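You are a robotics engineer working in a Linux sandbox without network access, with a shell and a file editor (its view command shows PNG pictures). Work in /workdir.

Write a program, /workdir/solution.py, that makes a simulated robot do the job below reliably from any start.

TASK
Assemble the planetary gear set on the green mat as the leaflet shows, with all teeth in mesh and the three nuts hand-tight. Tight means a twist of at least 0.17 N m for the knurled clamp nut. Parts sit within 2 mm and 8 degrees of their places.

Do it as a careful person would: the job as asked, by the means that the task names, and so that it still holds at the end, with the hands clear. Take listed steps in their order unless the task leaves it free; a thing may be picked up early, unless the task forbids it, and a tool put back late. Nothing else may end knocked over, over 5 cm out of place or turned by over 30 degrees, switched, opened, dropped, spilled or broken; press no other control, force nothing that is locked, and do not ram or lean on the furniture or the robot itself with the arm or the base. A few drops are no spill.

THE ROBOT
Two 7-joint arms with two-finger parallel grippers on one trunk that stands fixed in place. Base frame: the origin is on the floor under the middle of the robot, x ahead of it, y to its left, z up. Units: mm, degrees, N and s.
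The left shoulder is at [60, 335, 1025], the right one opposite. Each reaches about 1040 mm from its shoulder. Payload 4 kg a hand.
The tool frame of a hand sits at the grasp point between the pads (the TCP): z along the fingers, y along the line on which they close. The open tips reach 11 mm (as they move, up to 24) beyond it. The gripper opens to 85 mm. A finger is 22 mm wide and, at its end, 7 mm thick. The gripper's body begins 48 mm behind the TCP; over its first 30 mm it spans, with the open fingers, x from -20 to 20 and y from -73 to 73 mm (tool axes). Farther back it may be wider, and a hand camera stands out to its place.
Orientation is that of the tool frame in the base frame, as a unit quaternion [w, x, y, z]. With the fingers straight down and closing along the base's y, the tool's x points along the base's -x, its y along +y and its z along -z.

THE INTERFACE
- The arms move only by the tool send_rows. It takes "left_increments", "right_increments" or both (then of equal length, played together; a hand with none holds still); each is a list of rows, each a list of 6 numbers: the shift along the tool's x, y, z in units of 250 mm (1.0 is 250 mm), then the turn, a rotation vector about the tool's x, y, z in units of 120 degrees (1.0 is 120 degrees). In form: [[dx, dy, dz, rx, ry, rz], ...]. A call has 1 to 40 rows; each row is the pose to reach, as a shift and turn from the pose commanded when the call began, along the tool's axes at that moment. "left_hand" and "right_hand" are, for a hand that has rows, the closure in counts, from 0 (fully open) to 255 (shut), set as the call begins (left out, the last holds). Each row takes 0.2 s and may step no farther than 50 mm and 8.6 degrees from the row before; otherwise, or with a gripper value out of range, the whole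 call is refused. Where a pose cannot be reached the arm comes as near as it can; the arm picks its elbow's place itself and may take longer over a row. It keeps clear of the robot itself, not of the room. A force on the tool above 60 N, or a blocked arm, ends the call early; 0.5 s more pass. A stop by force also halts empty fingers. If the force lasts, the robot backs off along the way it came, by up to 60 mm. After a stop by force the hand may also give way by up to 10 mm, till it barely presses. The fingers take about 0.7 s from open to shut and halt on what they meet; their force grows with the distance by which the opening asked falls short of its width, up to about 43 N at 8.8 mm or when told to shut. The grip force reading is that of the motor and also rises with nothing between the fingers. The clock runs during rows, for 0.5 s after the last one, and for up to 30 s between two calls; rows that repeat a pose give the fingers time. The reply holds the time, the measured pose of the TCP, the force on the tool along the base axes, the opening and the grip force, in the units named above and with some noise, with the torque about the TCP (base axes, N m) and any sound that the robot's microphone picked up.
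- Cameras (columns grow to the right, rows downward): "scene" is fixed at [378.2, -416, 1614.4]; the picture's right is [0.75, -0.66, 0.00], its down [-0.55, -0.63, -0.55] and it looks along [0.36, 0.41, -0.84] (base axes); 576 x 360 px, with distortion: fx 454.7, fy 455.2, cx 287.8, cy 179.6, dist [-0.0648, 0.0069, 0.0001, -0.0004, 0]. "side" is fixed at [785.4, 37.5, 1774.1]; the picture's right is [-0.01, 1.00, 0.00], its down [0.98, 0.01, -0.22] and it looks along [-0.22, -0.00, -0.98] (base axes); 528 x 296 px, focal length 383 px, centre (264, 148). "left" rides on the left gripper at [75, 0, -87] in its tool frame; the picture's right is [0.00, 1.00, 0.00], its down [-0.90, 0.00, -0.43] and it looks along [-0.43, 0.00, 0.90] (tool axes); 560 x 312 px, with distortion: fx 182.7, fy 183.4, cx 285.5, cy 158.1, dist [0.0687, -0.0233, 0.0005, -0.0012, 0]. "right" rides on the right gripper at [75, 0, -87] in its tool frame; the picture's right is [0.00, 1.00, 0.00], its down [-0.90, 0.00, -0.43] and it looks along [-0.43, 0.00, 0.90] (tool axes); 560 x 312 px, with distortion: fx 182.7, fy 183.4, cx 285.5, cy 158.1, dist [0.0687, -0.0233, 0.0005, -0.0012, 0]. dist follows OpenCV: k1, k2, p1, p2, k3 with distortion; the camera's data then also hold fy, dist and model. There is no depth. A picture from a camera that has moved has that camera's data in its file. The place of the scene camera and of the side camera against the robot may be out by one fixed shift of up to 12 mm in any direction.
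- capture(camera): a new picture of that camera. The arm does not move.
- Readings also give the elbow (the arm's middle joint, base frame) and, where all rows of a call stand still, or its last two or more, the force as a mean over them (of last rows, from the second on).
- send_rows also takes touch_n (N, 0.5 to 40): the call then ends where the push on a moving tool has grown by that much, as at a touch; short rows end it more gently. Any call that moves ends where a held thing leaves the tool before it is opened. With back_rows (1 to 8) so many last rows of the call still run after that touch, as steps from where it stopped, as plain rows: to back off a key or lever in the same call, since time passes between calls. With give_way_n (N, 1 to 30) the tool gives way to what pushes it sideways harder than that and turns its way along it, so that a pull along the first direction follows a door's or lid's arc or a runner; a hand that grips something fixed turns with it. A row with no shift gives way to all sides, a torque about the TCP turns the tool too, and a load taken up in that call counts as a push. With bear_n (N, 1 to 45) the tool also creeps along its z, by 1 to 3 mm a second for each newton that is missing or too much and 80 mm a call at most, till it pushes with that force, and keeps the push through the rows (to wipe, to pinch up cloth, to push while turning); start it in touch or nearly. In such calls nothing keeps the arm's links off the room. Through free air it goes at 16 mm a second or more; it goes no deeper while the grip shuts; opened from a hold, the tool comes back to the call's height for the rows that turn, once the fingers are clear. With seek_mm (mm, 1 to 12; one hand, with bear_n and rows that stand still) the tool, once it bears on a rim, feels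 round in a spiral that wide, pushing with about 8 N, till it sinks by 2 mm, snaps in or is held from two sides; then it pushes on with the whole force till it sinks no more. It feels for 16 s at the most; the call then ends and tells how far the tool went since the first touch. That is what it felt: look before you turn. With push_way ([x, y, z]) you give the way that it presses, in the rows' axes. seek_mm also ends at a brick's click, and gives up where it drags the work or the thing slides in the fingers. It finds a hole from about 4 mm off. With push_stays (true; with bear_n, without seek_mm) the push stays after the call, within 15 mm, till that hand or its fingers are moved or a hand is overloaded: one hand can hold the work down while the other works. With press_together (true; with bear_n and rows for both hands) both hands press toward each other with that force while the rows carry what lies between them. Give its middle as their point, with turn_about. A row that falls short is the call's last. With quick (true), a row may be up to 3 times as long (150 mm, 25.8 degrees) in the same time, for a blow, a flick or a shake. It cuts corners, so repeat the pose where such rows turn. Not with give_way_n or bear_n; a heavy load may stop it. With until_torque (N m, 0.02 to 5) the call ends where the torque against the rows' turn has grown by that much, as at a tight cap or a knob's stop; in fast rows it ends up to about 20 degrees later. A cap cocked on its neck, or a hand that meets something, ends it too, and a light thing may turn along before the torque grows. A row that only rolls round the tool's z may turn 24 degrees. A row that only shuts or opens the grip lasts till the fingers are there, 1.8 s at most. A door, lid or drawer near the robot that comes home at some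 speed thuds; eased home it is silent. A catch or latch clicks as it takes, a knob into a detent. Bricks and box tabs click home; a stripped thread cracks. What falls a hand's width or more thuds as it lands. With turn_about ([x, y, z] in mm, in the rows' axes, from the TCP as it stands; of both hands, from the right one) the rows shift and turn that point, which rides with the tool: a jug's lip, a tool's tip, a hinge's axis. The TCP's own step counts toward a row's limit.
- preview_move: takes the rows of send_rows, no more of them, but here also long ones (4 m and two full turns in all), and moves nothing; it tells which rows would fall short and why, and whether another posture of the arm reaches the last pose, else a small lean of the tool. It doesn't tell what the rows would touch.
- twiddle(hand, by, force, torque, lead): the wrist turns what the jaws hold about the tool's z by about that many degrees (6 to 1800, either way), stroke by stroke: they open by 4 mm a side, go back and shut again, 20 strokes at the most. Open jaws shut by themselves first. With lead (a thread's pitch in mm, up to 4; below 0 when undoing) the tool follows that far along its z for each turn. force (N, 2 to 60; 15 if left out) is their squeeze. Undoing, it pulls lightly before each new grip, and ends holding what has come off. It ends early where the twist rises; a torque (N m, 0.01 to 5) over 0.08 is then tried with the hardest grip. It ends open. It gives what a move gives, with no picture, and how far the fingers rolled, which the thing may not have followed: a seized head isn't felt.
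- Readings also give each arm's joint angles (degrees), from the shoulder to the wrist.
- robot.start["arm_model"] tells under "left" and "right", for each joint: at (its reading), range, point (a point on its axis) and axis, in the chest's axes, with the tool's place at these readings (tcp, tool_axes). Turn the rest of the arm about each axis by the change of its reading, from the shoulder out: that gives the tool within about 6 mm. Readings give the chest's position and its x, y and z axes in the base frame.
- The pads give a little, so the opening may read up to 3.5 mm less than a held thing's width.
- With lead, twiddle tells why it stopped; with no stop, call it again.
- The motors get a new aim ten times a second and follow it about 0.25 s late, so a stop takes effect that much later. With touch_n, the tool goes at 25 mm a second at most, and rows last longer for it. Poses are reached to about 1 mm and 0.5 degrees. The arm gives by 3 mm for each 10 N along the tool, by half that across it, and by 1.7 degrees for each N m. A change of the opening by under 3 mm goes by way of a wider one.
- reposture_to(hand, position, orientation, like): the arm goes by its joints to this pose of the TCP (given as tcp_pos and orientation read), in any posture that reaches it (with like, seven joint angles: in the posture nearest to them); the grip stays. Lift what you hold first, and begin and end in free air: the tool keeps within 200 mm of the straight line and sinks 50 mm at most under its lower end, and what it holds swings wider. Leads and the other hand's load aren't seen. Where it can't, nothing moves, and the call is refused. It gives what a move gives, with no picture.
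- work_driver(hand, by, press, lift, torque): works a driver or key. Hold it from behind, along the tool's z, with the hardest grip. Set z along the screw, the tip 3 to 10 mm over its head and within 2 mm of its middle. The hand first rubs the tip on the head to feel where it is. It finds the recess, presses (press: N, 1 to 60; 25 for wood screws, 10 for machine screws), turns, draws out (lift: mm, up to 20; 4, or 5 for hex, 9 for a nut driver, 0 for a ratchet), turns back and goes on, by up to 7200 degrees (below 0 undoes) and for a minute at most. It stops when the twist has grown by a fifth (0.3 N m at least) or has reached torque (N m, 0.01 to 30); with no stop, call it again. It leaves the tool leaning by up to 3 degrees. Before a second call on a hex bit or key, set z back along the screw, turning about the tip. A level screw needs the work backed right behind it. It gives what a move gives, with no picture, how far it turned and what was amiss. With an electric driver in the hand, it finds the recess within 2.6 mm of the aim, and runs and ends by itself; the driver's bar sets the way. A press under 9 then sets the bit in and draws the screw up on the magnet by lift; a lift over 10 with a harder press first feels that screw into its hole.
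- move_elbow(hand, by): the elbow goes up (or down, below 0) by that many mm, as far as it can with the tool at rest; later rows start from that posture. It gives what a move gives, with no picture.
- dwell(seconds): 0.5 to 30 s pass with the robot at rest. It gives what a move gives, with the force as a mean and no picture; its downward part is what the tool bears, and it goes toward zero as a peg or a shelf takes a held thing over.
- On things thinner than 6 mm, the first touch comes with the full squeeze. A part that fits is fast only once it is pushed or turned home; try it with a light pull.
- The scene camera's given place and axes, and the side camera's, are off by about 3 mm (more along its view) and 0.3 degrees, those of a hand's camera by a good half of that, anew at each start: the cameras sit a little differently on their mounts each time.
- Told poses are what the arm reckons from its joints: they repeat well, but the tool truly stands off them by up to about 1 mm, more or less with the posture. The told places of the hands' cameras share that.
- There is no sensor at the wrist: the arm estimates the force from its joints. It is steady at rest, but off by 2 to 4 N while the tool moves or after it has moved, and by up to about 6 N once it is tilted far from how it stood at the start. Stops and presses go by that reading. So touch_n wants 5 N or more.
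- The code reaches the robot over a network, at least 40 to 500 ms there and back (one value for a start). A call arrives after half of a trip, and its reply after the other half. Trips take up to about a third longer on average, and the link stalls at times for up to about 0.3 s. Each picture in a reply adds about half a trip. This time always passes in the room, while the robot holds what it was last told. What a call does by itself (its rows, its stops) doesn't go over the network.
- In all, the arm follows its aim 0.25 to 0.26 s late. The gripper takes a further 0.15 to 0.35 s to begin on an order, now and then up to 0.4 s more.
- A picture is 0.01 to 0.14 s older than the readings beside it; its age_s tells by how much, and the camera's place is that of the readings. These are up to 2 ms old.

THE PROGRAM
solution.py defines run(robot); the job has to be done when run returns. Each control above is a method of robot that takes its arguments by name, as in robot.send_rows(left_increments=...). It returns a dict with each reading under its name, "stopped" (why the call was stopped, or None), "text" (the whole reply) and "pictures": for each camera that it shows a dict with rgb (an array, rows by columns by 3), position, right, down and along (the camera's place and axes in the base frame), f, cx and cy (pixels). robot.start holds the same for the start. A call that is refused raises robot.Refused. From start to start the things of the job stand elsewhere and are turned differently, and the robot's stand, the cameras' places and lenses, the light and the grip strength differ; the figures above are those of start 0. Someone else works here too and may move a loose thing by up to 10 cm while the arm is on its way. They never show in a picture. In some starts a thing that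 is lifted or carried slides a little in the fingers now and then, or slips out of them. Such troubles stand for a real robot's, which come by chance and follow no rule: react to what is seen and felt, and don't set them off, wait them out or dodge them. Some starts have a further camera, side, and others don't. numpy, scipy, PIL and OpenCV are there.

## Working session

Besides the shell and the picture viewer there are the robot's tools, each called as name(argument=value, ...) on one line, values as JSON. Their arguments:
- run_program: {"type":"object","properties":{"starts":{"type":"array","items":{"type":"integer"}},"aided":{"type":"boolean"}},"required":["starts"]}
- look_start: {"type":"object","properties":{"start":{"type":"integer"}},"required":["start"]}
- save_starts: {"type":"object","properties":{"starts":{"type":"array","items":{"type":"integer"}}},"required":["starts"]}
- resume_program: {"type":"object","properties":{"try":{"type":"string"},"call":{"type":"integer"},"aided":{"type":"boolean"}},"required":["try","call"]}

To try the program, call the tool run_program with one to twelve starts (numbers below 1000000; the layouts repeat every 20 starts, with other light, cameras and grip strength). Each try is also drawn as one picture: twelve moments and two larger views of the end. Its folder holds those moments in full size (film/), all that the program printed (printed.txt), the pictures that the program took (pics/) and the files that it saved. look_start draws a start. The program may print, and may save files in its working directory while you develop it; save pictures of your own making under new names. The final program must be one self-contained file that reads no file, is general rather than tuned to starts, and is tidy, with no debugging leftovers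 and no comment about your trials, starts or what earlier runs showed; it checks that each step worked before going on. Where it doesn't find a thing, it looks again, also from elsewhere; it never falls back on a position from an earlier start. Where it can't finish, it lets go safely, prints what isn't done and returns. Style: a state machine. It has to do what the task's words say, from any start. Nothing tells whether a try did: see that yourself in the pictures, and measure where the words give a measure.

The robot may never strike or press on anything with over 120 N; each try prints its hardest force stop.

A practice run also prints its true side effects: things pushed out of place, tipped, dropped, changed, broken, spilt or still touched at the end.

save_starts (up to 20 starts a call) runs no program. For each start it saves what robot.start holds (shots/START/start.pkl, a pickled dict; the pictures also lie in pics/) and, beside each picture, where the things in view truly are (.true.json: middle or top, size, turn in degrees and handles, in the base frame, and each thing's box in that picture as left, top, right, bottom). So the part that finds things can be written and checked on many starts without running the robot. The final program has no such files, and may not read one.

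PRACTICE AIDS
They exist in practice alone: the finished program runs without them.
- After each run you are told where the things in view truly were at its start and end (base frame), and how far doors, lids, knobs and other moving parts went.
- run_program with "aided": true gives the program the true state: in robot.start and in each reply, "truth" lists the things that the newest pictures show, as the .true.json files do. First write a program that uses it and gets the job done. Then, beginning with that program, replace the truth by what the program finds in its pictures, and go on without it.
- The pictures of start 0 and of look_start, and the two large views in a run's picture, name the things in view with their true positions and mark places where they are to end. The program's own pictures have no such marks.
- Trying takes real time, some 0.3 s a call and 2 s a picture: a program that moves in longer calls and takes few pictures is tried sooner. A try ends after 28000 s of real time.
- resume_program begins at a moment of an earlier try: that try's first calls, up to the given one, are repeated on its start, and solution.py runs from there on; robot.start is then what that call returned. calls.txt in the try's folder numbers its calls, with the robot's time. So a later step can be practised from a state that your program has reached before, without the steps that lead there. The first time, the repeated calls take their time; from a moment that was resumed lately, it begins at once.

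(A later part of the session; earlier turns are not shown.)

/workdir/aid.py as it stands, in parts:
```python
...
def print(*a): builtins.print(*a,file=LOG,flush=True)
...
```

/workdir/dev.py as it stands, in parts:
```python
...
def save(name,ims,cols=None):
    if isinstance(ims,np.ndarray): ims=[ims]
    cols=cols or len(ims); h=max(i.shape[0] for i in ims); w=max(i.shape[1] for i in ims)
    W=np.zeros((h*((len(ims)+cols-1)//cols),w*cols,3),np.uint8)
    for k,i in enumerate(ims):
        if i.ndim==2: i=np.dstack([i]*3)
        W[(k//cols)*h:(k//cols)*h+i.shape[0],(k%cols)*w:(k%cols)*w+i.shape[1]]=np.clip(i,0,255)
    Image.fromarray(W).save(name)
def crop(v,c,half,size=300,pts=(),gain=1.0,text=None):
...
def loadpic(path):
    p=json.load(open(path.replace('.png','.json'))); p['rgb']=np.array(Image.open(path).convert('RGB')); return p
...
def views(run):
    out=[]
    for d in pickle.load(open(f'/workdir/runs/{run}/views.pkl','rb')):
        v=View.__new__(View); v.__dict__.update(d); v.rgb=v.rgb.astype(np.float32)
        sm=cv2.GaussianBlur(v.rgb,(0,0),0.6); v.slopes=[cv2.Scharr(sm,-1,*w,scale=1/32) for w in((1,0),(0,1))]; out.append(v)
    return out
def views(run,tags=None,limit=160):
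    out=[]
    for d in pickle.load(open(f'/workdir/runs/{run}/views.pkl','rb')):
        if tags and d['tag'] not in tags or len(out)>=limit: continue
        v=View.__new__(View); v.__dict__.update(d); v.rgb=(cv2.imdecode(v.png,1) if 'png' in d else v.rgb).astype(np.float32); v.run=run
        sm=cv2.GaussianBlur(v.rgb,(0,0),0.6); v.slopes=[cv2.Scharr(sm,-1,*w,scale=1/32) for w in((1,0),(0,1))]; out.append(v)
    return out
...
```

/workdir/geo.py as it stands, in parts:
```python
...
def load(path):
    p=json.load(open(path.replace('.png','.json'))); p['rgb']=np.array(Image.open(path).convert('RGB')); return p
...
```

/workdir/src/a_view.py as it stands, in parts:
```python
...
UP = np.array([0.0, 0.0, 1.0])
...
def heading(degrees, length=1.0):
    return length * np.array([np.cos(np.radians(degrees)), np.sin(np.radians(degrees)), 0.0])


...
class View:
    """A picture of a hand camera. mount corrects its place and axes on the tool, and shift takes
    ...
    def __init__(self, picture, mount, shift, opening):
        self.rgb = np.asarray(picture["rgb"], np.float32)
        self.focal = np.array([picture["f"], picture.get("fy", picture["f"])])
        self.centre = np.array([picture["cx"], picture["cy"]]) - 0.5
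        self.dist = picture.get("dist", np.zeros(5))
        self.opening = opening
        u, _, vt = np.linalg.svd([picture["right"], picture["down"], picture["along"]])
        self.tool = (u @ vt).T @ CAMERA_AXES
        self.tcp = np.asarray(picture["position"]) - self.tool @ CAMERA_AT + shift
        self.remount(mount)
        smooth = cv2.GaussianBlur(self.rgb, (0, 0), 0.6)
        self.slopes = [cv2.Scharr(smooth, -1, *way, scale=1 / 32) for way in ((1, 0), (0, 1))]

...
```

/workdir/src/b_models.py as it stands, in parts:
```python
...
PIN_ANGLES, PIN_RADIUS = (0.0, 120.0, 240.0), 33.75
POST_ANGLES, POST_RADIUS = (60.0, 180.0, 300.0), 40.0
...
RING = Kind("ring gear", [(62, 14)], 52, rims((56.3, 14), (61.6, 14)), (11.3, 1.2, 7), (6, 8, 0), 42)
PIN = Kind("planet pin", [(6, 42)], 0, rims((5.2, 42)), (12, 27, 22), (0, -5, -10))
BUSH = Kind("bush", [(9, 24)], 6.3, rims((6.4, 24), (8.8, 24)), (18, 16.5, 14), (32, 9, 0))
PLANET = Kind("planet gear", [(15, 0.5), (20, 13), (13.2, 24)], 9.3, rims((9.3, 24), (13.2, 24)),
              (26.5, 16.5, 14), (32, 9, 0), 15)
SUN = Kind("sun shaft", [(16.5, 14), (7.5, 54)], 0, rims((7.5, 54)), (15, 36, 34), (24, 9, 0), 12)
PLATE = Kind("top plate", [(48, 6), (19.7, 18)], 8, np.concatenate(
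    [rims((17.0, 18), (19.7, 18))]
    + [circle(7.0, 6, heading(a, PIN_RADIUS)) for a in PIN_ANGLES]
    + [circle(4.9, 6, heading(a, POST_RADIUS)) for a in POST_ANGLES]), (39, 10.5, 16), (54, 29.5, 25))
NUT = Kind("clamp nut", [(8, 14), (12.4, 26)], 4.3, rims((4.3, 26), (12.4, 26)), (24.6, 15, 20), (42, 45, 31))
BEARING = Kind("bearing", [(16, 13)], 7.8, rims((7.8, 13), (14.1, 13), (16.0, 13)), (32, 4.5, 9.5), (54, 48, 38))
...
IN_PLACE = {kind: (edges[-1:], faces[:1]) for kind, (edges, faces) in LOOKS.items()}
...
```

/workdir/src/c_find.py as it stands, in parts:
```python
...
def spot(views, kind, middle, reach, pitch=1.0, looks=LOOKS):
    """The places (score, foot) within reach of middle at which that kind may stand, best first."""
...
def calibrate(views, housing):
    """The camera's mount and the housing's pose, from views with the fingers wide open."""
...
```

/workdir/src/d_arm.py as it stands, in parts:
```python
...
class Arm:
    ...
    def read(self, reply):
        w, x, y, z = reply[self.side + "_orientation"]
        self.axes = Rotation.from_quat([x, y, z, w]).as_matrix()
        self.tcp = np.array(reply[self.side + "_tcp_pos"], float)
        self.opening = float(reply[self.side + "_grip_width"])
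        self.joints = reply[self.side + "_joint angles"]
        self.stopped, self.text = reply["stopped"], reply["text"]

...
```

run_program(starts=[117,118,119,105])

```text
start 117: the program ran to its end; ended at 1674 s after 732 calls; force stops 0; side effects: none; picture: runs/031_start117/film.png
truly, at the start (base frame, mm): toothed ring gear middle [604.0, 224.0, 737.0], turned -124.0 degrees; planet pin middle [645.0, -95.0, 755.0], turned 137.0 degrees; bronze planet bush middle [555.0, -132.0, 742.0], turned -118.0 degrees; planet gear middle [653.0, -167.0, 742.0], turned 72.0 degrees; planet pin middle [695.0, -95.0, 755.0], turned -13.0 degrees; bronze planet bush middle [666.0, -304.0, 742.0], turned 94.0 degrees; planet gear middle [726.0, -276.0, 742.0], turned -4.0 degrees; planet pin middle [745.0, -95.0, 755.0], turned 85.0 degrees; bronze planet bush middle [543.0, -24.0, 742.0], turned -134.0 degrees; planet gear middle [760.0, -198.0, 742.0], turned 147.0 degrees; sun gear shaft middle [569.0, 345.0, 757.0], turned 55.0 degrees; carrier top plate middle [766.0, 208.0, 739.0], turned -164.0 degrees; sun shaft bearing middle [799.0, -274.0, 736.0], turned -152.0 degrees; knurled clamp nut middle [673.0, 385.0, 743.0], turned 29.0 degrees; knurled clamp nut middle [731.0, 318.0, 743.0], turned 12.0 degrees; knurled clamp nut middle [786.0, 316.0, 743.0], turned -5.0 degrees
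truly, at the end (base frame, mm): toothed ring gear middle [705.0, 39.0, 771.0], turned -124.0 degrees; planet pin middle [688.0, 69.0, 775.0], turned 107.0 degrees; bronze planet bush middle [688.0, 69.0, 776.0], turned -148.0 degrees; planet gear middle [739.0, 40.0, 776.0], turned 97.0 degrees; planet pin middle [688.0, 11.0, 775.0], turned 11.0 degrees; bronze planet bush middle [688.0, 10.0, 776.0], turned 133.0 degrees; planet gear middle [688.0, 10.0, 776.0], turned -22.0 degrees; planet pin middle [739.0, 40.0, 775.0], turned 84.0 degrees; bronze planet bush middle [739.0, 40.0, 776.0], turned -134.0 degrees; planet gear middle [688.0, 69.0, 776.0], turned 169.0 degrees; sun gear shaft middle [705.0, 40.0, 791.0], turned 57.0 degrees; carrier top plate middle [707.0, 42.0, 798.0], turned 150.0 degrees; sun shaft bearing middle [705.0, 40.0, 808.0], turned -123.0 degrees; knurled clamp nut middle [725.0, 5.0, 808.0], turned 17.0 degrees; knurled clamp nut middle [725.0, 75.0, 808.0], turned 19.0 degrees; knurled clamp nut middle [665.0, 40.0, 808.0], turned -2.0 degrees
ring gear: it is no longer where it was seen
The gear set is assembled.

start 118: the program ran to its end; ended at 2262 s after 864 calls; force stops 0; side effects: none; picture: runs/031_start118/film.png
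truly, at the start (base frame, mm): toothed ring gear middle [611.0, 225.0, 737.0], turned -125.0 degrees; planet pin middle [645.0, -95.0, 755.0], turned 137.0 degrees; bronze planet bush middle [538.0, -129.0, 742.0], turned -156.0 degrees; planet gear middle [684.0, -184.0, 742.0], turned 78.0 degrees; planet pin middle [695.0, -95.0, 755.0], turned -13.0 degrees; bronze planet bush middle [532.0, -274.0, 742.0], turned 124.0 degrees; planet gear middle [629.0, -260.0, 742.0], turned -11.0 degrees; planet pin middle [745.0, -95.0, 755.0], turned 85.0 degrees; bronze planet bush middle [582.0, 41.0, 742.0], turned -146.0 degrees; planet gear middle [753.0, -177.0, 742.0], turned 128.0 degrees; sun gear shaft middle [559.0, 385.0, 757.0], turned 35.0 degrees; carrier top plate middle [774.0, 237.0, 739.0], turned 179.0 degrees; sun shaft bearing middle [827.0, -302.0, 736.0], turned 158.0 degrees; knurled clamp nut middle [645.0, 340.0, 743.0], turned 6.0 degrees; knurled clamp nut middle [732.0, 355.0, 743.0], turned 25.0 degrees; knurled clamp nut middle [781.0, 341.0, 743.0], turned 15.0 degrees
truly, at the end (base frame, mm): toothed ring gear middle [704.0, 40.0, 771.0], turned -127.0 degrees; planet pin middle [688.0, 11.0, 775.0], turned 167.0 degrees; bronze planet bush middle [688.0, 69.0, 776.0], turned 179.0 degrees; planet gear middle [688.0, 69.0, 776.0], turned 40.0 degrees; planet pin middle [739.0, 40.0, 775.0], turned -13.0 degrees; bronze planet bush middle [688.0, 10.0, 776.0], turned 176.0 degrees; planet gear middle [688.0, 10.0, 776.0], turned -33.0 degrees; planet pin middle [688.0, 69.0, 775.0], turned 56.0 degrees; planet gear middle [739.0, 40.0, 776.0], turned 111.0 degrees; sun gear shaft middle [705.0, 40.0, 791.0], turned 40.0 degrees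; carrier top plate middle [707.0, 42.0, 798.0], turned 150.0 degrees; sun shaft bearing middle [705.0, 40.0, 808.0], turned -179.0 degrees; knurled clamp nut middle [725.0, 75.0, 808.0], turned 13.0 degrees; knurled clamp nut middle [725.0, 5.0, 808.0], turned 26.0 degrees; knurled clamp nut middle [665.0, 40.0, 808.0], turned 17.0 degrees; yellow port plug middle [585.0, -410.0, 738.0], turned -90.0 degrees
bush: it is no longer where it was seen
bush: it is not where it was seen
bush: it did not get to its place (stopped in row 2 (right hand): the held thing left the tool; the commanded pose is now the measured one)
planet gear: it did not get to its place (stopped in row 10 (right hand): the held thing left the tool; the commanded pose is now the measured one)
The gear set is assembled.

start 119: the program ran to its end; ended at 1896 s after 808 calls; force stops 0; side effects: none; picture: runs/031_start119/film.png
truly, at the start (base frame, mm): toothed ring gear middle [620.0, 225.0, 737.0], turned -128.0 degrees; planet pin middle [645.0, -95.0, 755.0], turned 137.0 degrees; bronze planet bush middle [562.0, -127.0, 742.0], turned -108.0 degrees; planet gear middle [676.0, -183.0, 742.0], turned 56.0 degrees; planet pin middle [695.0, -95.0, 755.0], turned -13.0 degrees; bronze planet bush middle [599.0, -212.0, 742.0], turned 114.0 degrees; planet gear middle [703.0, -262.0, 742.0], turned 10.0 degrees; planet pin middle [745.0, -95.0, 755.0], turned 85.0 degrees; bronze planet bush middle [546.0, 14.0, 742.0], turned -138.0 degrees; planet gear middle [759.0, -175.0, 742.0], turned 137.0 degrees; sun gear shaft middle [549.0, 375.0, 757.0], turned 23.0 degrees; carrier top plate middle [768.0, 213.0, 739.0], turned -162.0 degrees; sun shaft bearing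 middle [775.0, -269.0, 736.0], turned -138.0 degrees; knurled clamp nut middle [722.0, 393.0, 743.0], turned 10.0 degrees; knurled clamp nut middle [730.0, 346.0, 743.0], turned -17.0 degrees; knurled clamp nut middle [828.0, 310.0, 743.0], turned 25.0 degrees
truly, at the end (base frame, mm): toothed ring gear middle [705.0, 39.0, 771.0], turned -128.0 degrees; planet pin middle [688.0, 10.0, 775.0], turned 178.0 degrees; bronze planet bush middle [688.0, 69.0, 776.0], turned -138.0 degrees; planet gear middle [688.0, 69.0, 776.0], turned 60.0 degrees; planet pin middle [739.0, 40.0, 775.0], turned -13.0 degrees; bronze planet bush middle [688.0, 10.0, 776.0], turned 153.0 degrees; planet gear middle [688.0, 10.0, 776.0], turned -11.0 degrees; planet pin middle [688.0, 69.0, 775.0], turned 51.0 degrees; planet gear middle [739.0, 40.0, 776.0], turned 156.0 degrees; sun gear shaft middle [705.0, 40.0, 791.0], turned 14.0 degrees; carrier top plate middle [707.0, 42.0, 798.0], turned 150.0 degrees; sun shaft bearing middle [705.0, 40.0, 808.0], turned -112.0 degrees; knurled clamp nut middle [725.0, 5.0, 808.0], turned 14.0 degrees; knurled clamp nut middle [665.0, 40.0, 808.0], turned -12.0 degrees; knurled clamp nut middle [725.0, 75.0, 808.0], turned 30.0 degrees; yellow port plug middle [585.0, -410.0, 738.0], turned -90.0 degrees
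planet pin: it did not get to its place (stopped in row 1 (right hand): the held thing left the tool; the commanded pose is now the measured one)
bush: it does not show in its place
planet gear: it is no longer where it was seen
The gear set is assembled.

start 105: the program ran to its end; ended at 1875 s after 804 calls; force stops 0; side effects: none; picture: runs/031_start105/film.png
truly, at the start (base frame, mm): toothed ring gear middle [620.0, 225.0, 737.0], turned -128.0 degrees; planet pin middle [645.0, -95.0, 755.0], turned 137.0 degrees; bronze planet bush middle [594.0, -159.0, 742.0], turned -113.0 degrees; planet gear middle [695.0, -191.0, 742.0], turned 72.0 degrees; planet pin middle [695.0, -95.0, 755.0], turned -13.0 degrees; bronze planet bush middle [589.0, -202.0, 742.0], turned 103.0 degrees; planet gear middle [627.0, -276.0, 742.0], turned 36.0 degrees; planet pin middle [745.0, -95.0, 755.0], turned 85.0 degrees; bronze planet bush middle [590.0, -62.0, 742.0], turned -167.0 degrees; planet gear middle [760.0, -191.0, 742.0], turned -180.0 degrees; sun gear shaft middle [543.0, 352.0, 757.0], turned 49.0 degrees; carrier top plate middle [764.0, 221.0, 739.0], turned -172.0 degrees; sun shaft bearing middle [781.0, -277.0, 736.0], turned 179.0 degrees; knurled clamp nut middle [702.0, 391.0, 743.0], turned -18.0 degrees; knurled clamp nut middle [651.0, 361.0, 743.0], turned -14.0 degrees; knurled clamp nut middle [791.0, 314.0, 743.0], turned -31.0 degrees
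truly, at the end (base frame, mm): toothed ring gear middle [705.0, 40.0, 771.0], turned -128.0 degrees; planet pin middle [688.0, 11.0, 775.0], turned 167.0 degrees; bronze planet bush middle [688.0, 69.0, 776.0], turned -97.0 degrees; planet gear middle [739.0, 40.0, 776.0], turned 111.0 degrees; planet pin middle [739.0, 40.0, 775.0], turned -12.0 degrees; bronze planet bush middle [688.0, 11.0, 776.0], turned 147.0 degrees; planet gear middle [688.0, 11.0, 776.0], turned 85.0 degrees; planet pin middle [688.0, 69.0, 775.0], turned 55.0 degrees; bronze planet bush middle [739.0, 40.0, 776.0], turned 19.0 degrees; planet gear middle [688.0, 70.0, 776.0], turned -179.0 degrees; sun gear shaft middle [705.0, 41.0, 791.0], turned 43.0 degrees; carrier top plate middle [707.0, 43.0, 798.0], turned 150.0 degrees; sun shaft bearing middle [705.0, 41.0, 808.0], turned -150.0 degrees; knurled clamp nut middle [725.0, 5.0, 808.0], turned -13.0 degrees; knurled clamp nut middle [665.0, 40.0, 808.0], turned -9.0 degrees; knurled clamp nut middle [725.0, 75.0, 808.0], turned -21.0 degrees
bush: it did not get to its place (stopped in row 10 (right hand): the held thing left the tool; the commanded pose is now the measured one)
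planet gear: the fingers are 0.0 mm apart
The gear set is assembled.
```

```bash
cd /workdir; ls runs | tail -5; ls runs/031_start119 runs/031_start119/film; ls runs/031_start119/pics | wc -l; ls runs/031_start119/pics | head -5; grep -c capture runs/031_start119/calls.txt; cmp solution.py runs/031_start119/solution.py && echo same
```

```text
030_start16
031_start105
031_start117
031_start118
031_start119
runs/031_start119:
calls.txt
film
film.png
pics
printed.txt
solution.py

runs/031_start119/film:
00_0s.png
01_43s.png
02_110s.png
03_201s.png
04_278s.png
05_411s.png
06_605s.png
07_838s.png
08_1106s.png
09_1393s.png
10_1636s.png
11_1896s.png
436
000_left.json
000_left.png
000_right.json
000_right.png
000_scene.json
214
same
```

View /workdir/runs/031_start119/film.png

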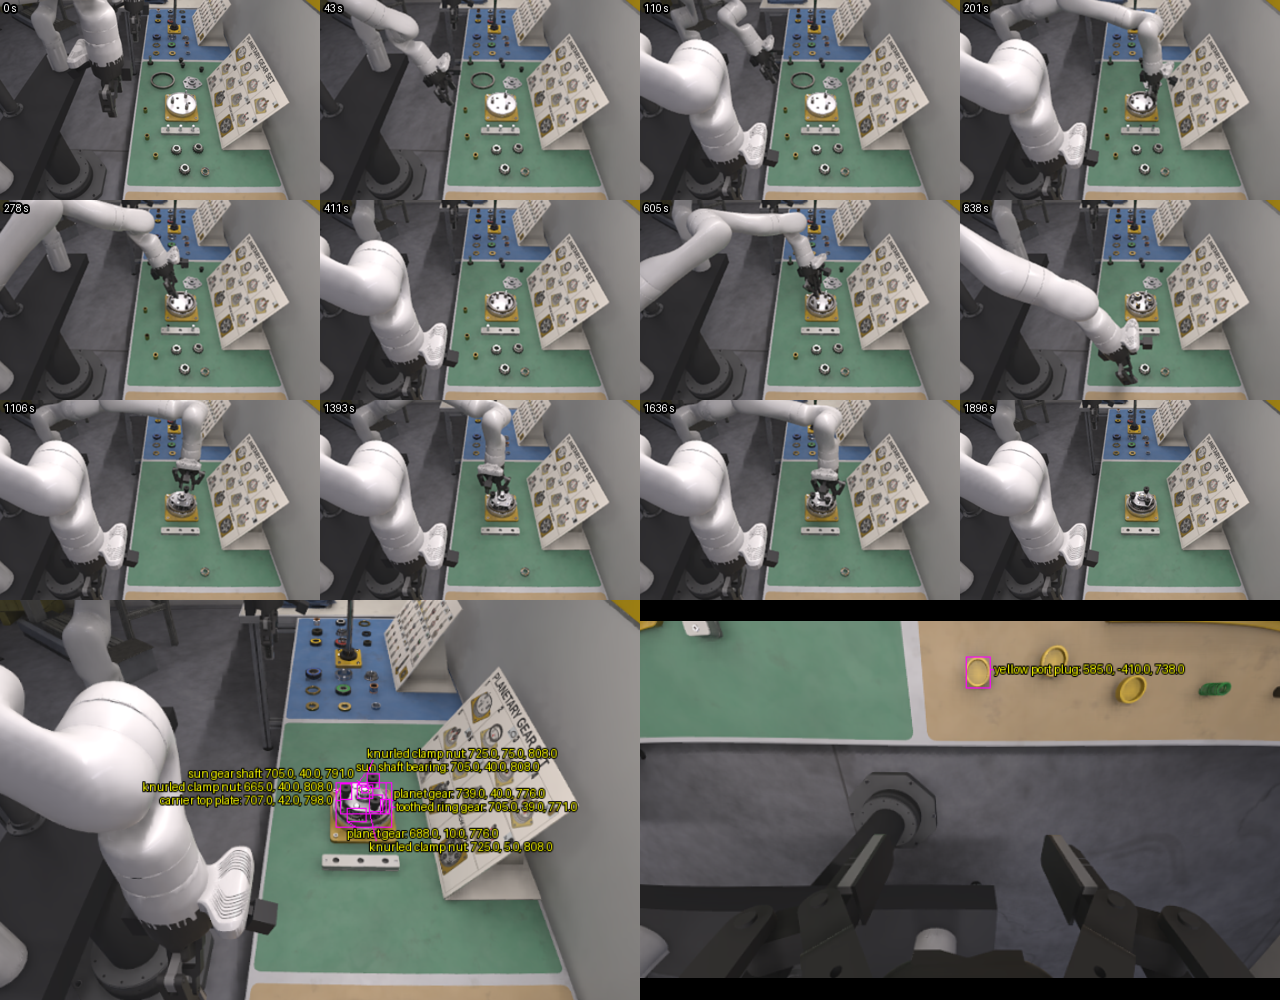

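```bash
cd /workdir && cat > top.py <<'E'
from dev import *
import sys
rows=[]
for run in sys.argv[1:]:
    L=[]
    for f in sorted(glob.glob(f'runs/{run}/pics/*.json'),key=lambda f:int(f.split('/')[-1].split('_')[0])):
        if 'true' in f or 'scene' in f or 'side' in f: continue
        p=json.load(open(f))
        if np.linalg.norm(np.array(p['position'])-(705,40,964))<8: L.append(f)
    ims=[]
    for f in L[-8:-4]+L[-1:]:
        v=View(loadpic(f.replace('.json','.png')),np.zeros(6),0,85)
        ims.append(crop(v,(705,40,785),72,300,text=run[4:]+' '+f.split('/')[-1][:-5]))
    rows+=ims
save('top.png',rows,5)
E
python3 top.py 031_start117 031_start118 031_start119 031_start105
```

```text
(no output)
```

View /workdir/top.png

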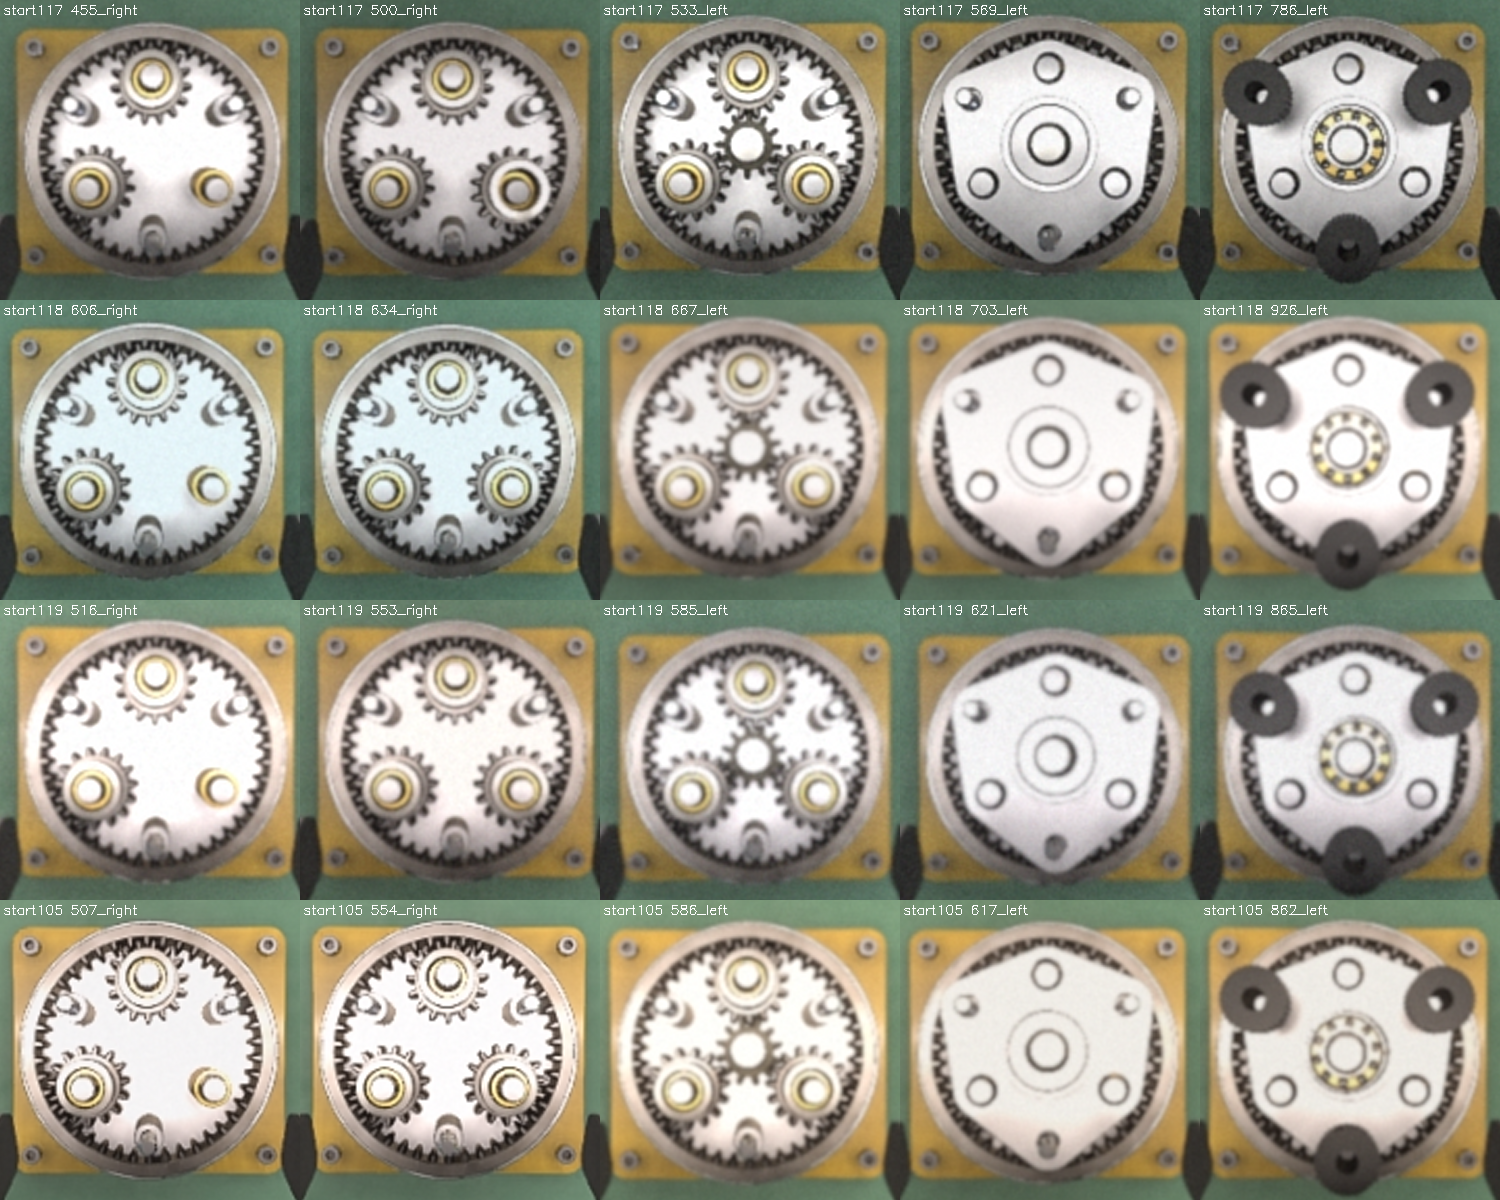

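```bash
cd /workdir && sed -n 425,505p runs/031_start117/calls.txt | cut -c1-110 | awk '{printf "%s | ", $0} NR%4==0{print ""}'; ls runs/031_start117/pics | grep png | sort -n | awk -F_ '$1>=455 && $1<=535' | tr '\n' ' '; cat runs/031_start117/pics/500_right.json
```

```text
425 704.7 s send_rows | 426 705.7 s send_rows | 427 709.5 s send_rows | 428 710.7 s send_rows | 
429 711.7 s send_rows | 430 712.7 s send_rows | 431 718.6 s send_rows | 432 719.6 s send_rows | 
433 720.6 s send_rows | 434 721.6 s send_rows | 435 722.6 s send_rows | 436 723.6 s send_rows | 
437 726.2 s send_rows | 438 727.2 s send_rows | 439 728.2 s send_rows | 440 729.2 s send_rows | 
441 731.8 s send_rows | 442 732.8 s send_rows | 443 734.0 s send_rows | 444 735.0 s send_rows | 
445 736.0 s send_rows | 446 738.5 s send_rows | 447 740.3 s send_rows | 448 742.0 s send_rows | 
449 743.8 s send_rows | 450 743.9 s capture | 451 746.1 s send_rows | 452 746.2 s capture | 
453 748.5 s send_rows | 454 748.6 s capture | 455 750.9 s send_rows | 456 751.0 s capture | 
457 752.7 s send_rows | 458 752.8 s capture | 459 757.1 s send_rows | 460 759.1 s send_rows | 
461 759.2 s capture | 462 761.5 s send_rows | 463 761.7 s capture | 464 764.7 s send_rows | 
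465 764.8 s capture | 466 766.0 s send_rows | 467 767.0 s send_rows | 468 768.0 s send_rows | 
469 770.0 s send_rows | 470 771.0 s send_rows | 471 772.0 s send_rows | 472 773.1 s send_rows | 
473 775.3 s send_rows | 474 776.3 s send_rows | 475 780.5 s send_rows | 476 781.7 s send_rows | 
477 782.7 s send_rows | 478 788.3 s send_rows | 479 790.1 s send_rows | 480 791.8 s send_rows | 
481 793.5 s send_rows | 482 793.7 s capture | 483 795.9 s send_rows | 484 796.1 s capture | 
485 798.3 s send_rows | 486 798.5 s capture | 487 800.8 s send_rows | 488 800.9 s capture | 
489 802.5 s send_rows | 490 802.6 s capture | 491 805.7 s send_rows | 492 805.8 s capture | 
493 808.5 s send_rows | 494 808.6 s capture | 495 811.3 s send_rows | 496 811.4 s capture | 
497 814.4 s send_rows | 498 814.5 s capture | 499 816.0 s send_rows | 500 817.0 s send_rows | 
501 819.0 s send_rows | 502 820.0 s send_rows | 503 821.0 s send_rows | 504 823.2 s send_rows | 
505 824.0 s send_rows | 455_right.png 458_right.png 460_right.png 462_right.png 492_right.png 494_right.png 496_right.png 498_right.png 500_right.png 503_left.png 505_left.png 507_left.png 525_left.png 527_left.png 529_left.png 531_left.png 533_left.png 535_left.png {"position": [704.1, 40.3, 964.4], "right": [0.003, -1.0, 0.0045], "down": [-0.9999, -0.0029, 0.0166], "along": [-0.0166, -0.0045, -0.9999], "f": 182.7, "cx": 285.5, "cy": 158.1, "fy": 183.4, "dist": [0.0687, -0.0233, 0.0005, -0.0012, 0], "model": "radial", "age_s": 0.051}
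```

```bash
cd /workdir && cat > t20.py <<'E'
from dev import *
ims=[]
for n,s in [(n,'right') for n in(492,494,496,498,500)]+[(n,'left') for n in (525,527,529,531,533)]:
    v=View(loadpic(f'runs/031_start117/pics/{n}_{s}.png'),np.zeros(6),0,85)
    ims.append(crop(v,(700,28,785),55,320,text=str(n)))
save('t20.png',ims,5)
E
python3 t20.py; sed -n 505,535p runs/031_start117/calls.txt | awk '{printf "%s | ", $0} NR%4==0{print ""}'; sed -n 385,425p runs/031_start117/calls.txt | awk '{printf "%s | ", $0} NR%4==0{print ""}'
```

```text
505 824.0 s send_rows | 506 826.6 s send_rows | 507 827.7 s send_rows | 508 828.7 s send_rows | 
509 829.7 s send_rows | 510 830.7 s send_rows | 511 831.7 s send_rows | 512 832.7 s send_rows | 
513 839.0 s send_rows | 514 840.8 s send_rows | 515 842.4 s send_rows | 516 844.4 s send_rows | 
517 844.5 s capture | 518 846.8 s send_rows | 519 846.9 s capture | 520 849.2 s send_rows | 
521 849.3 s capture | 522 851.5 s send_rows | 523 851.7 s capture | 524 853.3 s send_rows | 
525 853.4 s capture | 526 857.3 s send_rows | 527 857.4 s capture | 528 859.9 s send_rows | 
529 860.0 s capture | 530 862.6 s send_rows | 531 862.8 s capture | 532 863.9 s send_rows | 
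533 864.9 s send_rows | 534 866.6 s send_rows | 535 868.8 s send_rows | 385 645.7 s capture | 386 648.7 s send_rows | 387 648.8 s capture | 388 650.0 s send_rows | 
389 651.0 s send_rows | 390 652.0 s send_rows | 391 653.4 s send_rows | 392 654.5 s send_rows | 
393 655.5 s send_rows | 394 656.5 s send_rows | 395 658.7 s send_rows | 396 659.6 s send_rows | 
397 663.2 s send_rows | 398 664.4 s send_rows | 399 665.4 s send_rows | 400 666.5 s send_rows | 
401 667.5 s send_rows | 402 668.6 s send_rows | 403 675.2 s send_rows | 404 677.1 s send_rows | 
405 678.8 s send_rows | 406 681.0 s send_rows | 407 681.2 s capture | 408 683.4 s send_rows | 
409 683.6 s capture | 410 685.8 s send_rows | 411 686.0 s capture | 412 688.2 s send_rows | 
413 688.3 s capture | 414 690.0 s send_rows | 415 690.1 s capture | 416 693.6 s send_rows | 
417 693.7 s capture | 418 695.8 s send_rows | 419 695.9 s capture | 420 698.8 s send_rows | 
421 698.9 s capture | 422 700.1 s send_rows | 423 701.1 s send_rows | 424 702.5 s send_rows | 
425 704.7 s send_rows | 
```

View /workdir/t20.png

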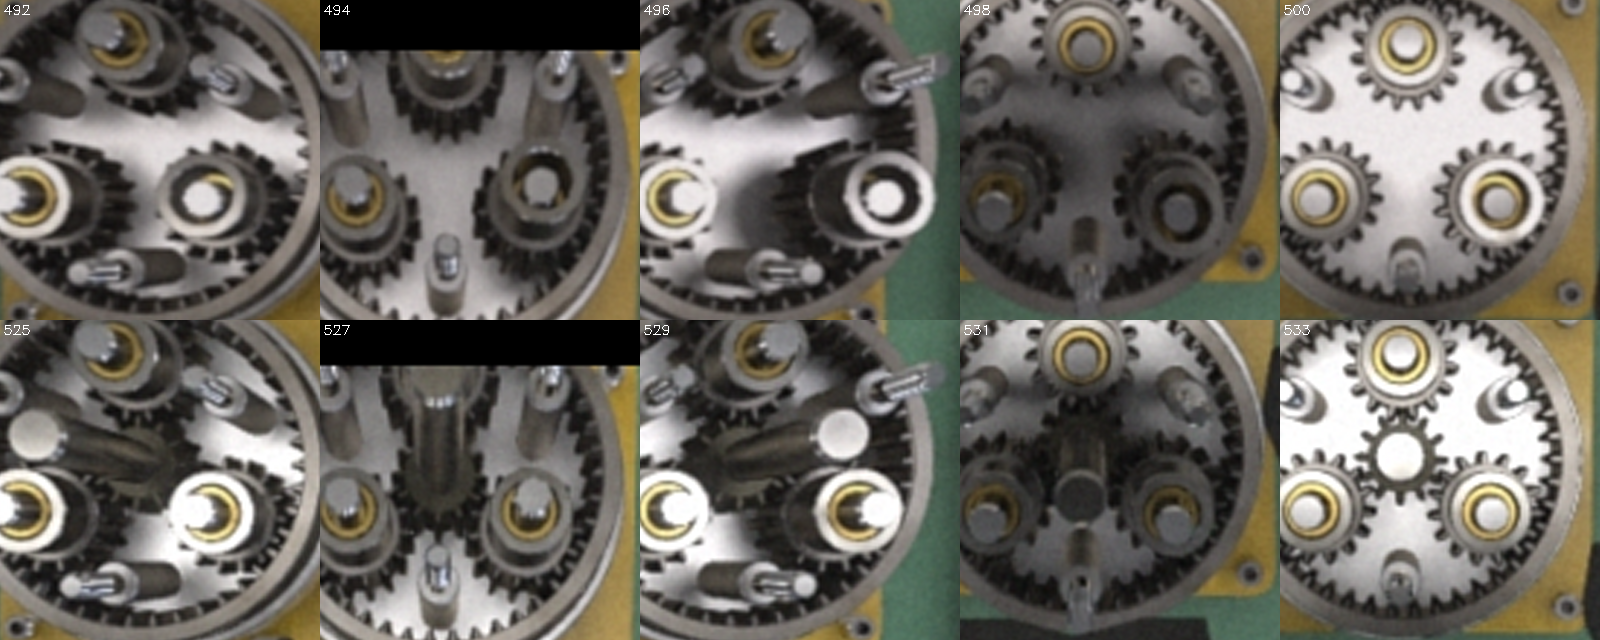

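```bash
cd /workdir && ls runs/031_start117/pics | grep png | sort -n | head -30 | tr '\n' ' '; cat > t21.py <<'E'
from dev import *
import time
STEPS = ([(RING, None)] + [(kind, a) for kind in (PIN, BUSH, PLANET) for a in PIN_ANGLES]
         + [(SUN, None), (PLATE, None)] + [(NUT, a) for a in POST_ANGLES] + [(BEARING, None)])
def seat(H,step):
    kind,angle=STEPS[step]; radius = 0 if angle is None else POST_RADIUS if kind is NUT else PIN_RADIUS
    return H[:3] + heading(H[3] + (angle or 0), radius) + kind.seat * UP
ZS=np.arange(-2,17,2)
def prof(W,kind,s,looks):
    return np.array([max([sc for sc,_ in spot(W,kind,s+z*UP,2.5,0.5,looks)],default=0) for z in ZS])
def show(name,W,H,step):
    k=STEPS[step][0]; p=prof(W,k,seat(H,step),IN_PLACE)
    print(name,step,k.name[-6:],'best',ZS[p.argmax()],np.int32(p*100))
if __name__=='__main__':
  for run in ['030_start12','030_start14','030_start15','030_start16']:
    V=views(run,['inspect'],120)
    for i in range(0,len(V),5):
        W=V[i:i+5]; show(run[4:],W,W[0].H,W[0].done)
E
time python3 t21.py
```

```text
000_left.png 000_right.png 000_scene.png 000_side.png 008_right.png 011_right.png 013_right.png 017_right.png 020_right.png 023_right.png 025_right.png 027_right.png 030_right.png 032_right.png 034_right.png 037_right.png 039_right.png 041_right.png 045_left.png 048_left.png 052_left.png 054_left.png 057_left.png 059_left.png 061_left.png 064_left.png 066_left.png 068_left.png 071_left.png 073_left.png start12 0 g gear best 2 [ 0 62 66 63 57 49 43 38 33  0]
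start12 1 et pin best 0 [59 69 68 61 48 44 43 32 22  0]
start12 2 et pin best 2 [40 50 51 43 28 20 17 12 13 13]
start12 3 et pin best 2 [43 54 56 50 34 22 15  0  0  0]
start12 4 bush best 4 [57 66 67 67 62 44 35 32 27 21]
start12 5 bush best 2 [46 56 60 56 44 31 21 17 13  0]
start12 6 bush best 2 [44 56 61 60 49 35 23  0  0  0]
start12 7 t gear best 0 [60 69 68 54  0  0  0  0  0  0]
start12 8 t gear best 0 [56 62 59 50 47 41 37 35 29 23]
start12 9 t gear best 0 [55 60 58 52 46 41  0  0  0  0]
start12 10  shaft best 0 [61 71 66 52 35  0  0  0  0 21]
start12 11  plate best 2 [61 64 65 54 44 36  0  0  0  0]
start12 12 mp nut best 0 [49 60 60 49 37  0 30  0  0  0]
start12 13 mp nut best 2 [56 72 74 54 31 20  0  0  0  0]
start12 14 mp nut best 0 [52 61 58 46 37  0  0  0  0  0]
start12 15 earing best 0 [52 59 53 40 31 25 22 19 16 13]
start14 0 g gear best 2 [ 0 62 67 62 57 49 42 36  0  0]
start14 1 et pin best 0 [65 71 70 59 49 49 51 43 32 23]
start14 2 et pin best 2 [43 53 54 46 33 21 14 13 13 12]
start14 3 et pin best 0 [50 57 56 46 30 18 13  0 14 17]
start14 4 bush best 2 [56 64 65 64 56 39 36 32 27 23]
start14 5 bush best 2 [48 57 61 57 44 32 23  0  0  0]
start14 6 bush best 2 [47 59 62 58 47 33 25 20 14  0]
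start14 7 t gear best 0 [69 74 68 54 46 43 43  0  0  0]
start14 8 t gear best 0 [60 68 64 55 48 42 39 35 30  0]
start14 9 t gear best 0 [63 68 62 53 49 42  0 33  0  0]
start14 10  shaft best 0 [63 71 66 53 36 25 20  0 19 23]
start14 11  plate best 0 [64 68 65 53 43 37  0 27  0  0]
start14 12 mp nut best 0 [55 63 60 47 36 34  0  0  0  0]
start14 13 mp nut best 0 [62 75 71 46 26 18  0  0  0  0]
start14 14 mp nut best 0 [57 64 59 45 37  0  0  0  0  0]
start14 15 earing best 0 [51 57 53 38 29 24 21 20 17 15]
start15 0 g gear best 2 [ 0 63 67 61 57 49 44 38 33  0]
start15 1 et pin best 0 [62 71 70 57 43 42 44 38 28  0]
start15 2 et pin best 0 [45 52 50 41 30 18 16  0  0  0]
start15 3 et pin best 0 [43 50 50 42 34 23 16  0  0  0]
start15 4 bush best 2 [55 59 60 59 53 40 35 32 27 22]
start15 5 bush best 2 [43 53 57 52 41 31 23  0  0  0]
start15 6 bush best 2 [46 57 59 55 46 33 25  0  0  0]
start15 7 t gear best 0 [66 70 67 56 50 46 45 40  0  0]
start15 8 t gear best 0 [61 64 62 54 48 44 41 37 32 28]
start15 9 t gear best 0 [61 64 60 51 47 41 38 33 28  0]
start15 10  shaft best 0 [63 72 68 54 35  0 23 22  0 19]
start15 11  plate best 0 [64 70 69 55 44 36  0  0  0  0]
start15 12 mp nut best 0 [51 59 56 42 28 30 28 26  0  0]
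start15 13 mp nut best 0 [59 73 71 49 28  0  0  0  0  0]
start15 14 mp nut best 0 [55 63 59 43 35  0  0  0  0  0]
start15 15 earing best 0 [51 56 49 38 30 24 21 20 17 13]
start16 0 g gear best 2 [ 0 63 67 63 57 49 43 37 32  0]
start16 1 et pin best 2 [56 65 66 54 41 40 44 39 29  0]
start16 2 et pin best 2 [42 49 49 42 31 25 22 14 16 14]
start16 3 et pin best 0 [44 51 50 42 31 20 14 13  0  0]
start16 4 bush best 2 [58 62 64 64 55 40 38 34 29 24]
start16 5 bush best 2 [44 55 60 57 45 33 23  0  0  0]
start16 6 bush best 2 [43 53 55 51 44 34 25  0  0  0]
start16 7 t gear best 0 [69 73 69 59 51 49 46 39  0  0]
start16 8 t gear best 0 [62 67 64 54 47 41 38 33  0 24]
start16 9 t gear best 0 [59 64 61 52 46 40 36 32 29 26]
start16 10  shaft best 0 [56 70 66 57 41 29 23 19 24 28]
start16 11  plate best 0 [65 71 70 59 49 40  0  0  0  0]
start16 12 mp nut best 2 [46 57 58 46 35 34  0 27  0  0]
start16 13 mp nut best 2 [53 66 70 50 29  0  0  0  0  0]
start16 14 mp nut best 2 [48 56 57 46 38 35  0  0  0  0]
start16 15 earing best 0 [53 60 58 47 37 31 29 28 23 19]
real	0m59.651s
user	0m57.957s
sys	0m1.809s
```

```bash
cd /workdir && cat > t22.py <<'E'
from t21 import *
P=lambda n,m=np.zeros(6):View(loadpic(f'runs/031_start117/pics/{n}.png'),m,0,85)
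m,H,q=calibrate([P('%03d_right'%n) for n in(11,13,17,20)],np.array([705,40,764,0.]));print(m,H,q)
W=[P('%d_right'%n,m) for n in(492,494,496,498,500)]
for s in (7,8,9): show('117',W,H,s)
print([[round(sc,2) for sc,_ in spot([v],PLANET,seat(H,9),2.5,0.5,IN_PLACE)] for v in W])
E
python3 t22.py
```

```text
[ 1.66 -0.79 -2.82  0.1   0.02  0.07] [704.71  40.29 764.52  -0.08] 0.6943127962085308
117 7 t gear best 0 [62 67 64 52 43 41 42 39  0  0]
117 8 t gear best 0 [61 68 65 53 44 41 37 33  0  0]
117 9 t gear best 10 [57 60 63 63 62 64 69 62 48 45]
[[], [], [], [0.54], [0.82]]
```

```bash
cd /workdir && cat > t23.py <<'E'
from t21 import *
ZS=np.arange(0,16,3)
def show(name,W,H,step):
    k=STEPS[step][0]; s=seat(H,step)
    M=np.array([[max([sc for sc,_ in spot([v],k,s+z*UP,2.5,0.5,IN_PLACE)],default=0) for v in W] for z in ZS])
    print(name,step,k.name[-6:],'best',ZS[M.sum(1).argmax()],np.int32(M.sum(1)*100),np.int32(M[0]*100))
P=lambda n,m=np.zeros(6):View(loadpic(f'runs/031_start117/pics/{n}.png'),m,0,85)
m,H=np.array([ 1.66,-0.79,-2.82,0.1,0.02,0.07]),np.array([704.71,40.29,764.52,-0.08])
W=[P('%d_right'%n,m) for n in(492,494,496,498,500)]
for s in (7,8,9): show('117',W,H,s)
for run in ['030_start12','030_start14','030_start16']:
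    V=views(run,['inspect'],120)
    for i in range(0,len(V),5):
        W=V[i:i+5]; show(run[4:],W,W[0].H,W[0].done)
E
time python3 t23.py
```

```text
117 7 t gear best 0 [246 191 112  64   0   0] [59  0 58 48 81]
117 8 t gear best 0 [274 210  68  63   0   0] [73 54 68  0 78]
117 9 t gear best 6 [135 195 263 211 257  77] [ 0  0  0 53 81]
start12 0 g gear best 3 [191 193  74  54  39   0] [62  0 62 65  0]
start12 1 et pin best 3 [247 250 137 136 132 129] [53  0 57 63 73]
start12 2 et pin best 0 [250 241  68  71  66  64] [58 53 26 37 74]
start12 3 et pin best 0 [263 250 144  68  67  63] [39 52 55 42 74]
start12 4 bush best 3 [140 235 181 138  66   0] [ 0  0  0 69 70]
start12 5 bush best 0 [267 263 259  73  76   0] [43 64 40 48 70]
start12 6 bush best 6 [237 198 260 118   0   0] [44 63  0 56 73]
start12 7 t gear best 0 [256 245  60  60  56   0] [60  0 60 58 76]
start12 8 t gear best 0 [186 183  68  67  63   0] [68  0  0 45 73]
start12 9 t gear best 0 [243 180  68  64   0   0] [ 0 56 70 43 73]
start12 10  shaft best 0 [244 230  60  56  52  46] [53  0 53 65 72]
start12 11  plate best 0 [246 241  50  45  38   0] [65  0 68 60 52]
start12 12 mp nut best 0 [212 198 110   0  28   0] [42  0 50 55 64]
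start12 13 mp nut best 0 [266 263 130   0   0   0] [63 74 65  0 63]
start12 14 mp nut best 0 [202 160 100  15   0   0] [44  0 37 53 67]
start12 15 earing best 0 [209 186  58  52  50  44] [46  0 43 49 70]
start14 0 g gear best 0 [237 189  71  52  37   0] [61  0 63 66 44]
start14 1 et pin best 3 [256 257 145 139 135 131] [54  0 58 67 74]
start14 2 et pin best 0 [253 250 106  70  65  63] [60 41 39 37 74]
start14 3 et pin best 0 [262 261 114  72  69 100] [44 40 59 44 74]
start14 4 bush best 0 [232 155 151  59   0   0] [52  0 44 61 73]
start14 5 bush best 3 [274 274 226   0   0   0] [45 62 49 47 70]
start14 6 bush best 3 [275 275 271  76   0   0] [48 55 42 54 73]
start14 7 t gear best 0 [269 254 180 122   0   0] [59  0 72 60 77]
start14 8 t gear best 0 [314 145  66  59   0   0] [71 61 53 47 80]
start14 9 t gear best 0 [313 173 118   0   0   0] [61 55 72 46 77]
start14 10  shaft best 0 [254 241  68  58  54  70] [60  0 60 52 81]
start14 11  plate best 0 [313 294 107  49  42  38] [69 62 65 59 57]
start14 12 mp nut best 0 [217 209  64   0  30   0] [45  0 45 61 64]
start14 13 mp nut best 0 [269 259  61   0   0   0] [63 75 64  0 66]
start14 14 mp nut best 0 [214 167  64  15   0   0] [52  0 39 57 65]
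start14 15 earing best 0 [204 190  98  61  62  57] [47  0 47 37 72]
start16 0 g gear best 3 [245 247  71  50  37   0] [66  0 66 63 49]
start16 1 et pin best 0 [199 140  71  69  67  65] [55  0 68  0 74]
start16 2 et pin best 3 [210 213  99  98  94  58] [65 42 32  0 69]
start16 3 et pin best 0 [247 245 146  64  62  58] [40 30 65 42 69]
start16 4 bush best 3 [182 224 181 139  76   0] [45  0  0 64 71]
start16 5 bush best 0 [271 195 145  73   0   0] [46 57 37 55 74]
start16 6 bush best 0 [211 176 175  40   0   0] [34 53  0 51 71]
start16 7 t gear best 0 [266 252 123  65  59   0] [55  0 71 57 82]
start16 8 t gear best 0 [309 248  65  55   0   0] [72 54 57 47 77]
start16 9 t gear best 0 [253 246  64  55   0   0] [61  0 70 44 76]
start16 10  shaft best 3 [242 244 127  59  55  55] [54  0 53 67 67]
start16 11  plate best 0 [322 315 118  44  40  37] [70 62 64 69 56]
start16 12 mp nut best 0 [202 192 111  58  25  26] [40  0 45 55 61]
start16 13 mp nut best 0 [258 248 121   0   0   0] [62 74 63  0 58]
start16 14 mp nut best 0 [203 189 141   0   0   0] [50  0 37 56 59]
start16 15 earing best 0 [217 156 149  70  71  67] [48  0 47 57 64]
real	0m26.999s
user	0m25.728s
sys	0m1.428s
```

```bash
cd /workdir && python3 - <<'E'
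import re,glob
for f in sorted(glob.glob('runs/030*/log.txt')):
    L=open(f).read().split('\n');o=[]
    for a,b in zip(L,L[1:]):
        pass
    last=None
    for l in L:
        m=re.match(r'\d+ t\d+ (\d+) [lr] (\S+) (held|tcp) \[(.*?)\].*true \[(.*?)\]',l)
        if not m: continue
        if m.group(2)=='insert': last=(m.group(1),m.group(4).split()[2],m.group(5).split()[2])
        if m.group(2).startswith('release') and last: o.append('%s:%s/%s>%s'%(*last,m.group(5).split()[2])); last=None
    print(f[9:16],' '.join(o))
E
for s in 117 118 119 105; do python3 - $s <<'E'
import sys
L=[l.split() for l in open(f'/workdir/runs/031_start{sys.argv[1]}/calls.txt')]
print(sys.argv[1],[round(float(b[1])-float(a[1])) for a,b in zip(L,L[1:]) if b[3]=='twiddle'])
E
done
```

```text
start12 0:2.7/1.2>0.2 1:0.5/0.7>0.7 2:-0.3/0.7>0.7 3:-0.4/0.7>0.7 4:0./0.7>0.7 5:-0.1/0.7>0.7 6:-0.3/0.7>0.7 7:-0.1/0.7>0.7 8:-0.2/0.7>0.7 9:-0.6/0.7>0.7 10:-0.4/0.2>0.2 11:-0.4/0.2>0.2 12:7.5/7.2>7.2 13:7.8/7.2>7.2 14:7.6/7.2>7.2 15:4.6/5.2>5.2
start14 0:2.7/0.7>-0.3 1:1.1/-0.6>-0.6 2:-0.1/-0.6>-0.6 3:-0.1/-0.6>-0.6 4:0.5/-0.3>-0.3 5:-0.2/-0.6>-0.6 6:-0.2/-0.6>-0.6 7:0.1/-0.6>-0.6 8:0.4/-0.3>-0.3 9:-0.1/-0.6>-0.6 10:0.1/-0.3>-0.3 11:0./-0.6>-0.6 12:7.5/6.7>6.7 13:7.6/6.7>6.7 14:7.6/6.7>6.7 15:2.9/1.9>0.9
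start15 0:4.6/0.8>-0.2 1:-0.8/-0.5>-0.5 2:0.2/-0.5>-0.5 3:4.9/-0.5>-0.5 4:0.3/-0.5>-0.5 5:0.1/-0.5>-0.5 6:0.4/-0.5>-0.5 7:0.1/-0.5>-0.5 8:0./-0.5>-0.5 9:0.2/-0.5>-0.5 10:0.3/-0.2>-0.2 11:-0.1/-0.2>-0.2 12:7.7/6.8>6.8 13:7.6/6.8>6.8 14:7.6/6.8>6.8 15:3.7/3.>4.
start16 0:2.9/2.>1. 1:-2.8/-0.7>-0.7 2:0.2/-0.7>-0.7 3:-0.4/-0.7>-0.7 4:-0.1/-0.7>-0.7 5:0./-0.7>-0.7 6:-0.1/-0.7>-0.7 7:0.2/-0.7>-0.7 8:8.2/8.3>-0.7 9:-0.3/-0.7>-0.7 10:1.5/1.>1. 11:-1.7/-0.7>-0.7 12:9.1/8.>8. 13:8./8.>8. 14:7.9/8.>8. 15:1.4/2.8>-1.2
117 [35, 34, 34, 34, 31, 34, 35, 34, 34, 31, 34, 35, 35, 35, 29]
118 [35, 34, 35, 35, 40, 34, 35, 35, 34, 30, 35, 34, 34, 36, 30, 14]
119 [34, 34, 34, 34, 30, 13, 34, 34, 34, 34, 31, 14, 34, 34, 34, 34, 29, 14]
105 [34, 34, 34, 34, 39, 13, 35, 34, 34, 34, 30, 14, 35, 35, 34, 34, 66, 14]
```

```bash
cd /workdir && cat > t24.py <<'E'
from t21 import *
import sys
run=sys.argv[1]
F=sorted(glob.glob(f'runs/{run}/pics/*.json'),key=lambda f:int(f.split('/')[-1].split('_')[0]))
F=[f for f in F if 'left' in f or 'right' in f]
ims=[]
for i,f in enumerate(F):
    p=json.load(open(f))
    if np.linalg.norm(np.array(p['position'])-(705,40,964))<8 and i>25:
        v=View(loadpic(f.replace('.json','.png')),np.zeros(6),0,85)
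        ims.append(crop(v,(705,40,785),72,250,text=f.split('/')[-1][:-5]))
save('top.png',ims[:18],6)
E
python3 t24.py 031_start119
```

```text
(no output)
```

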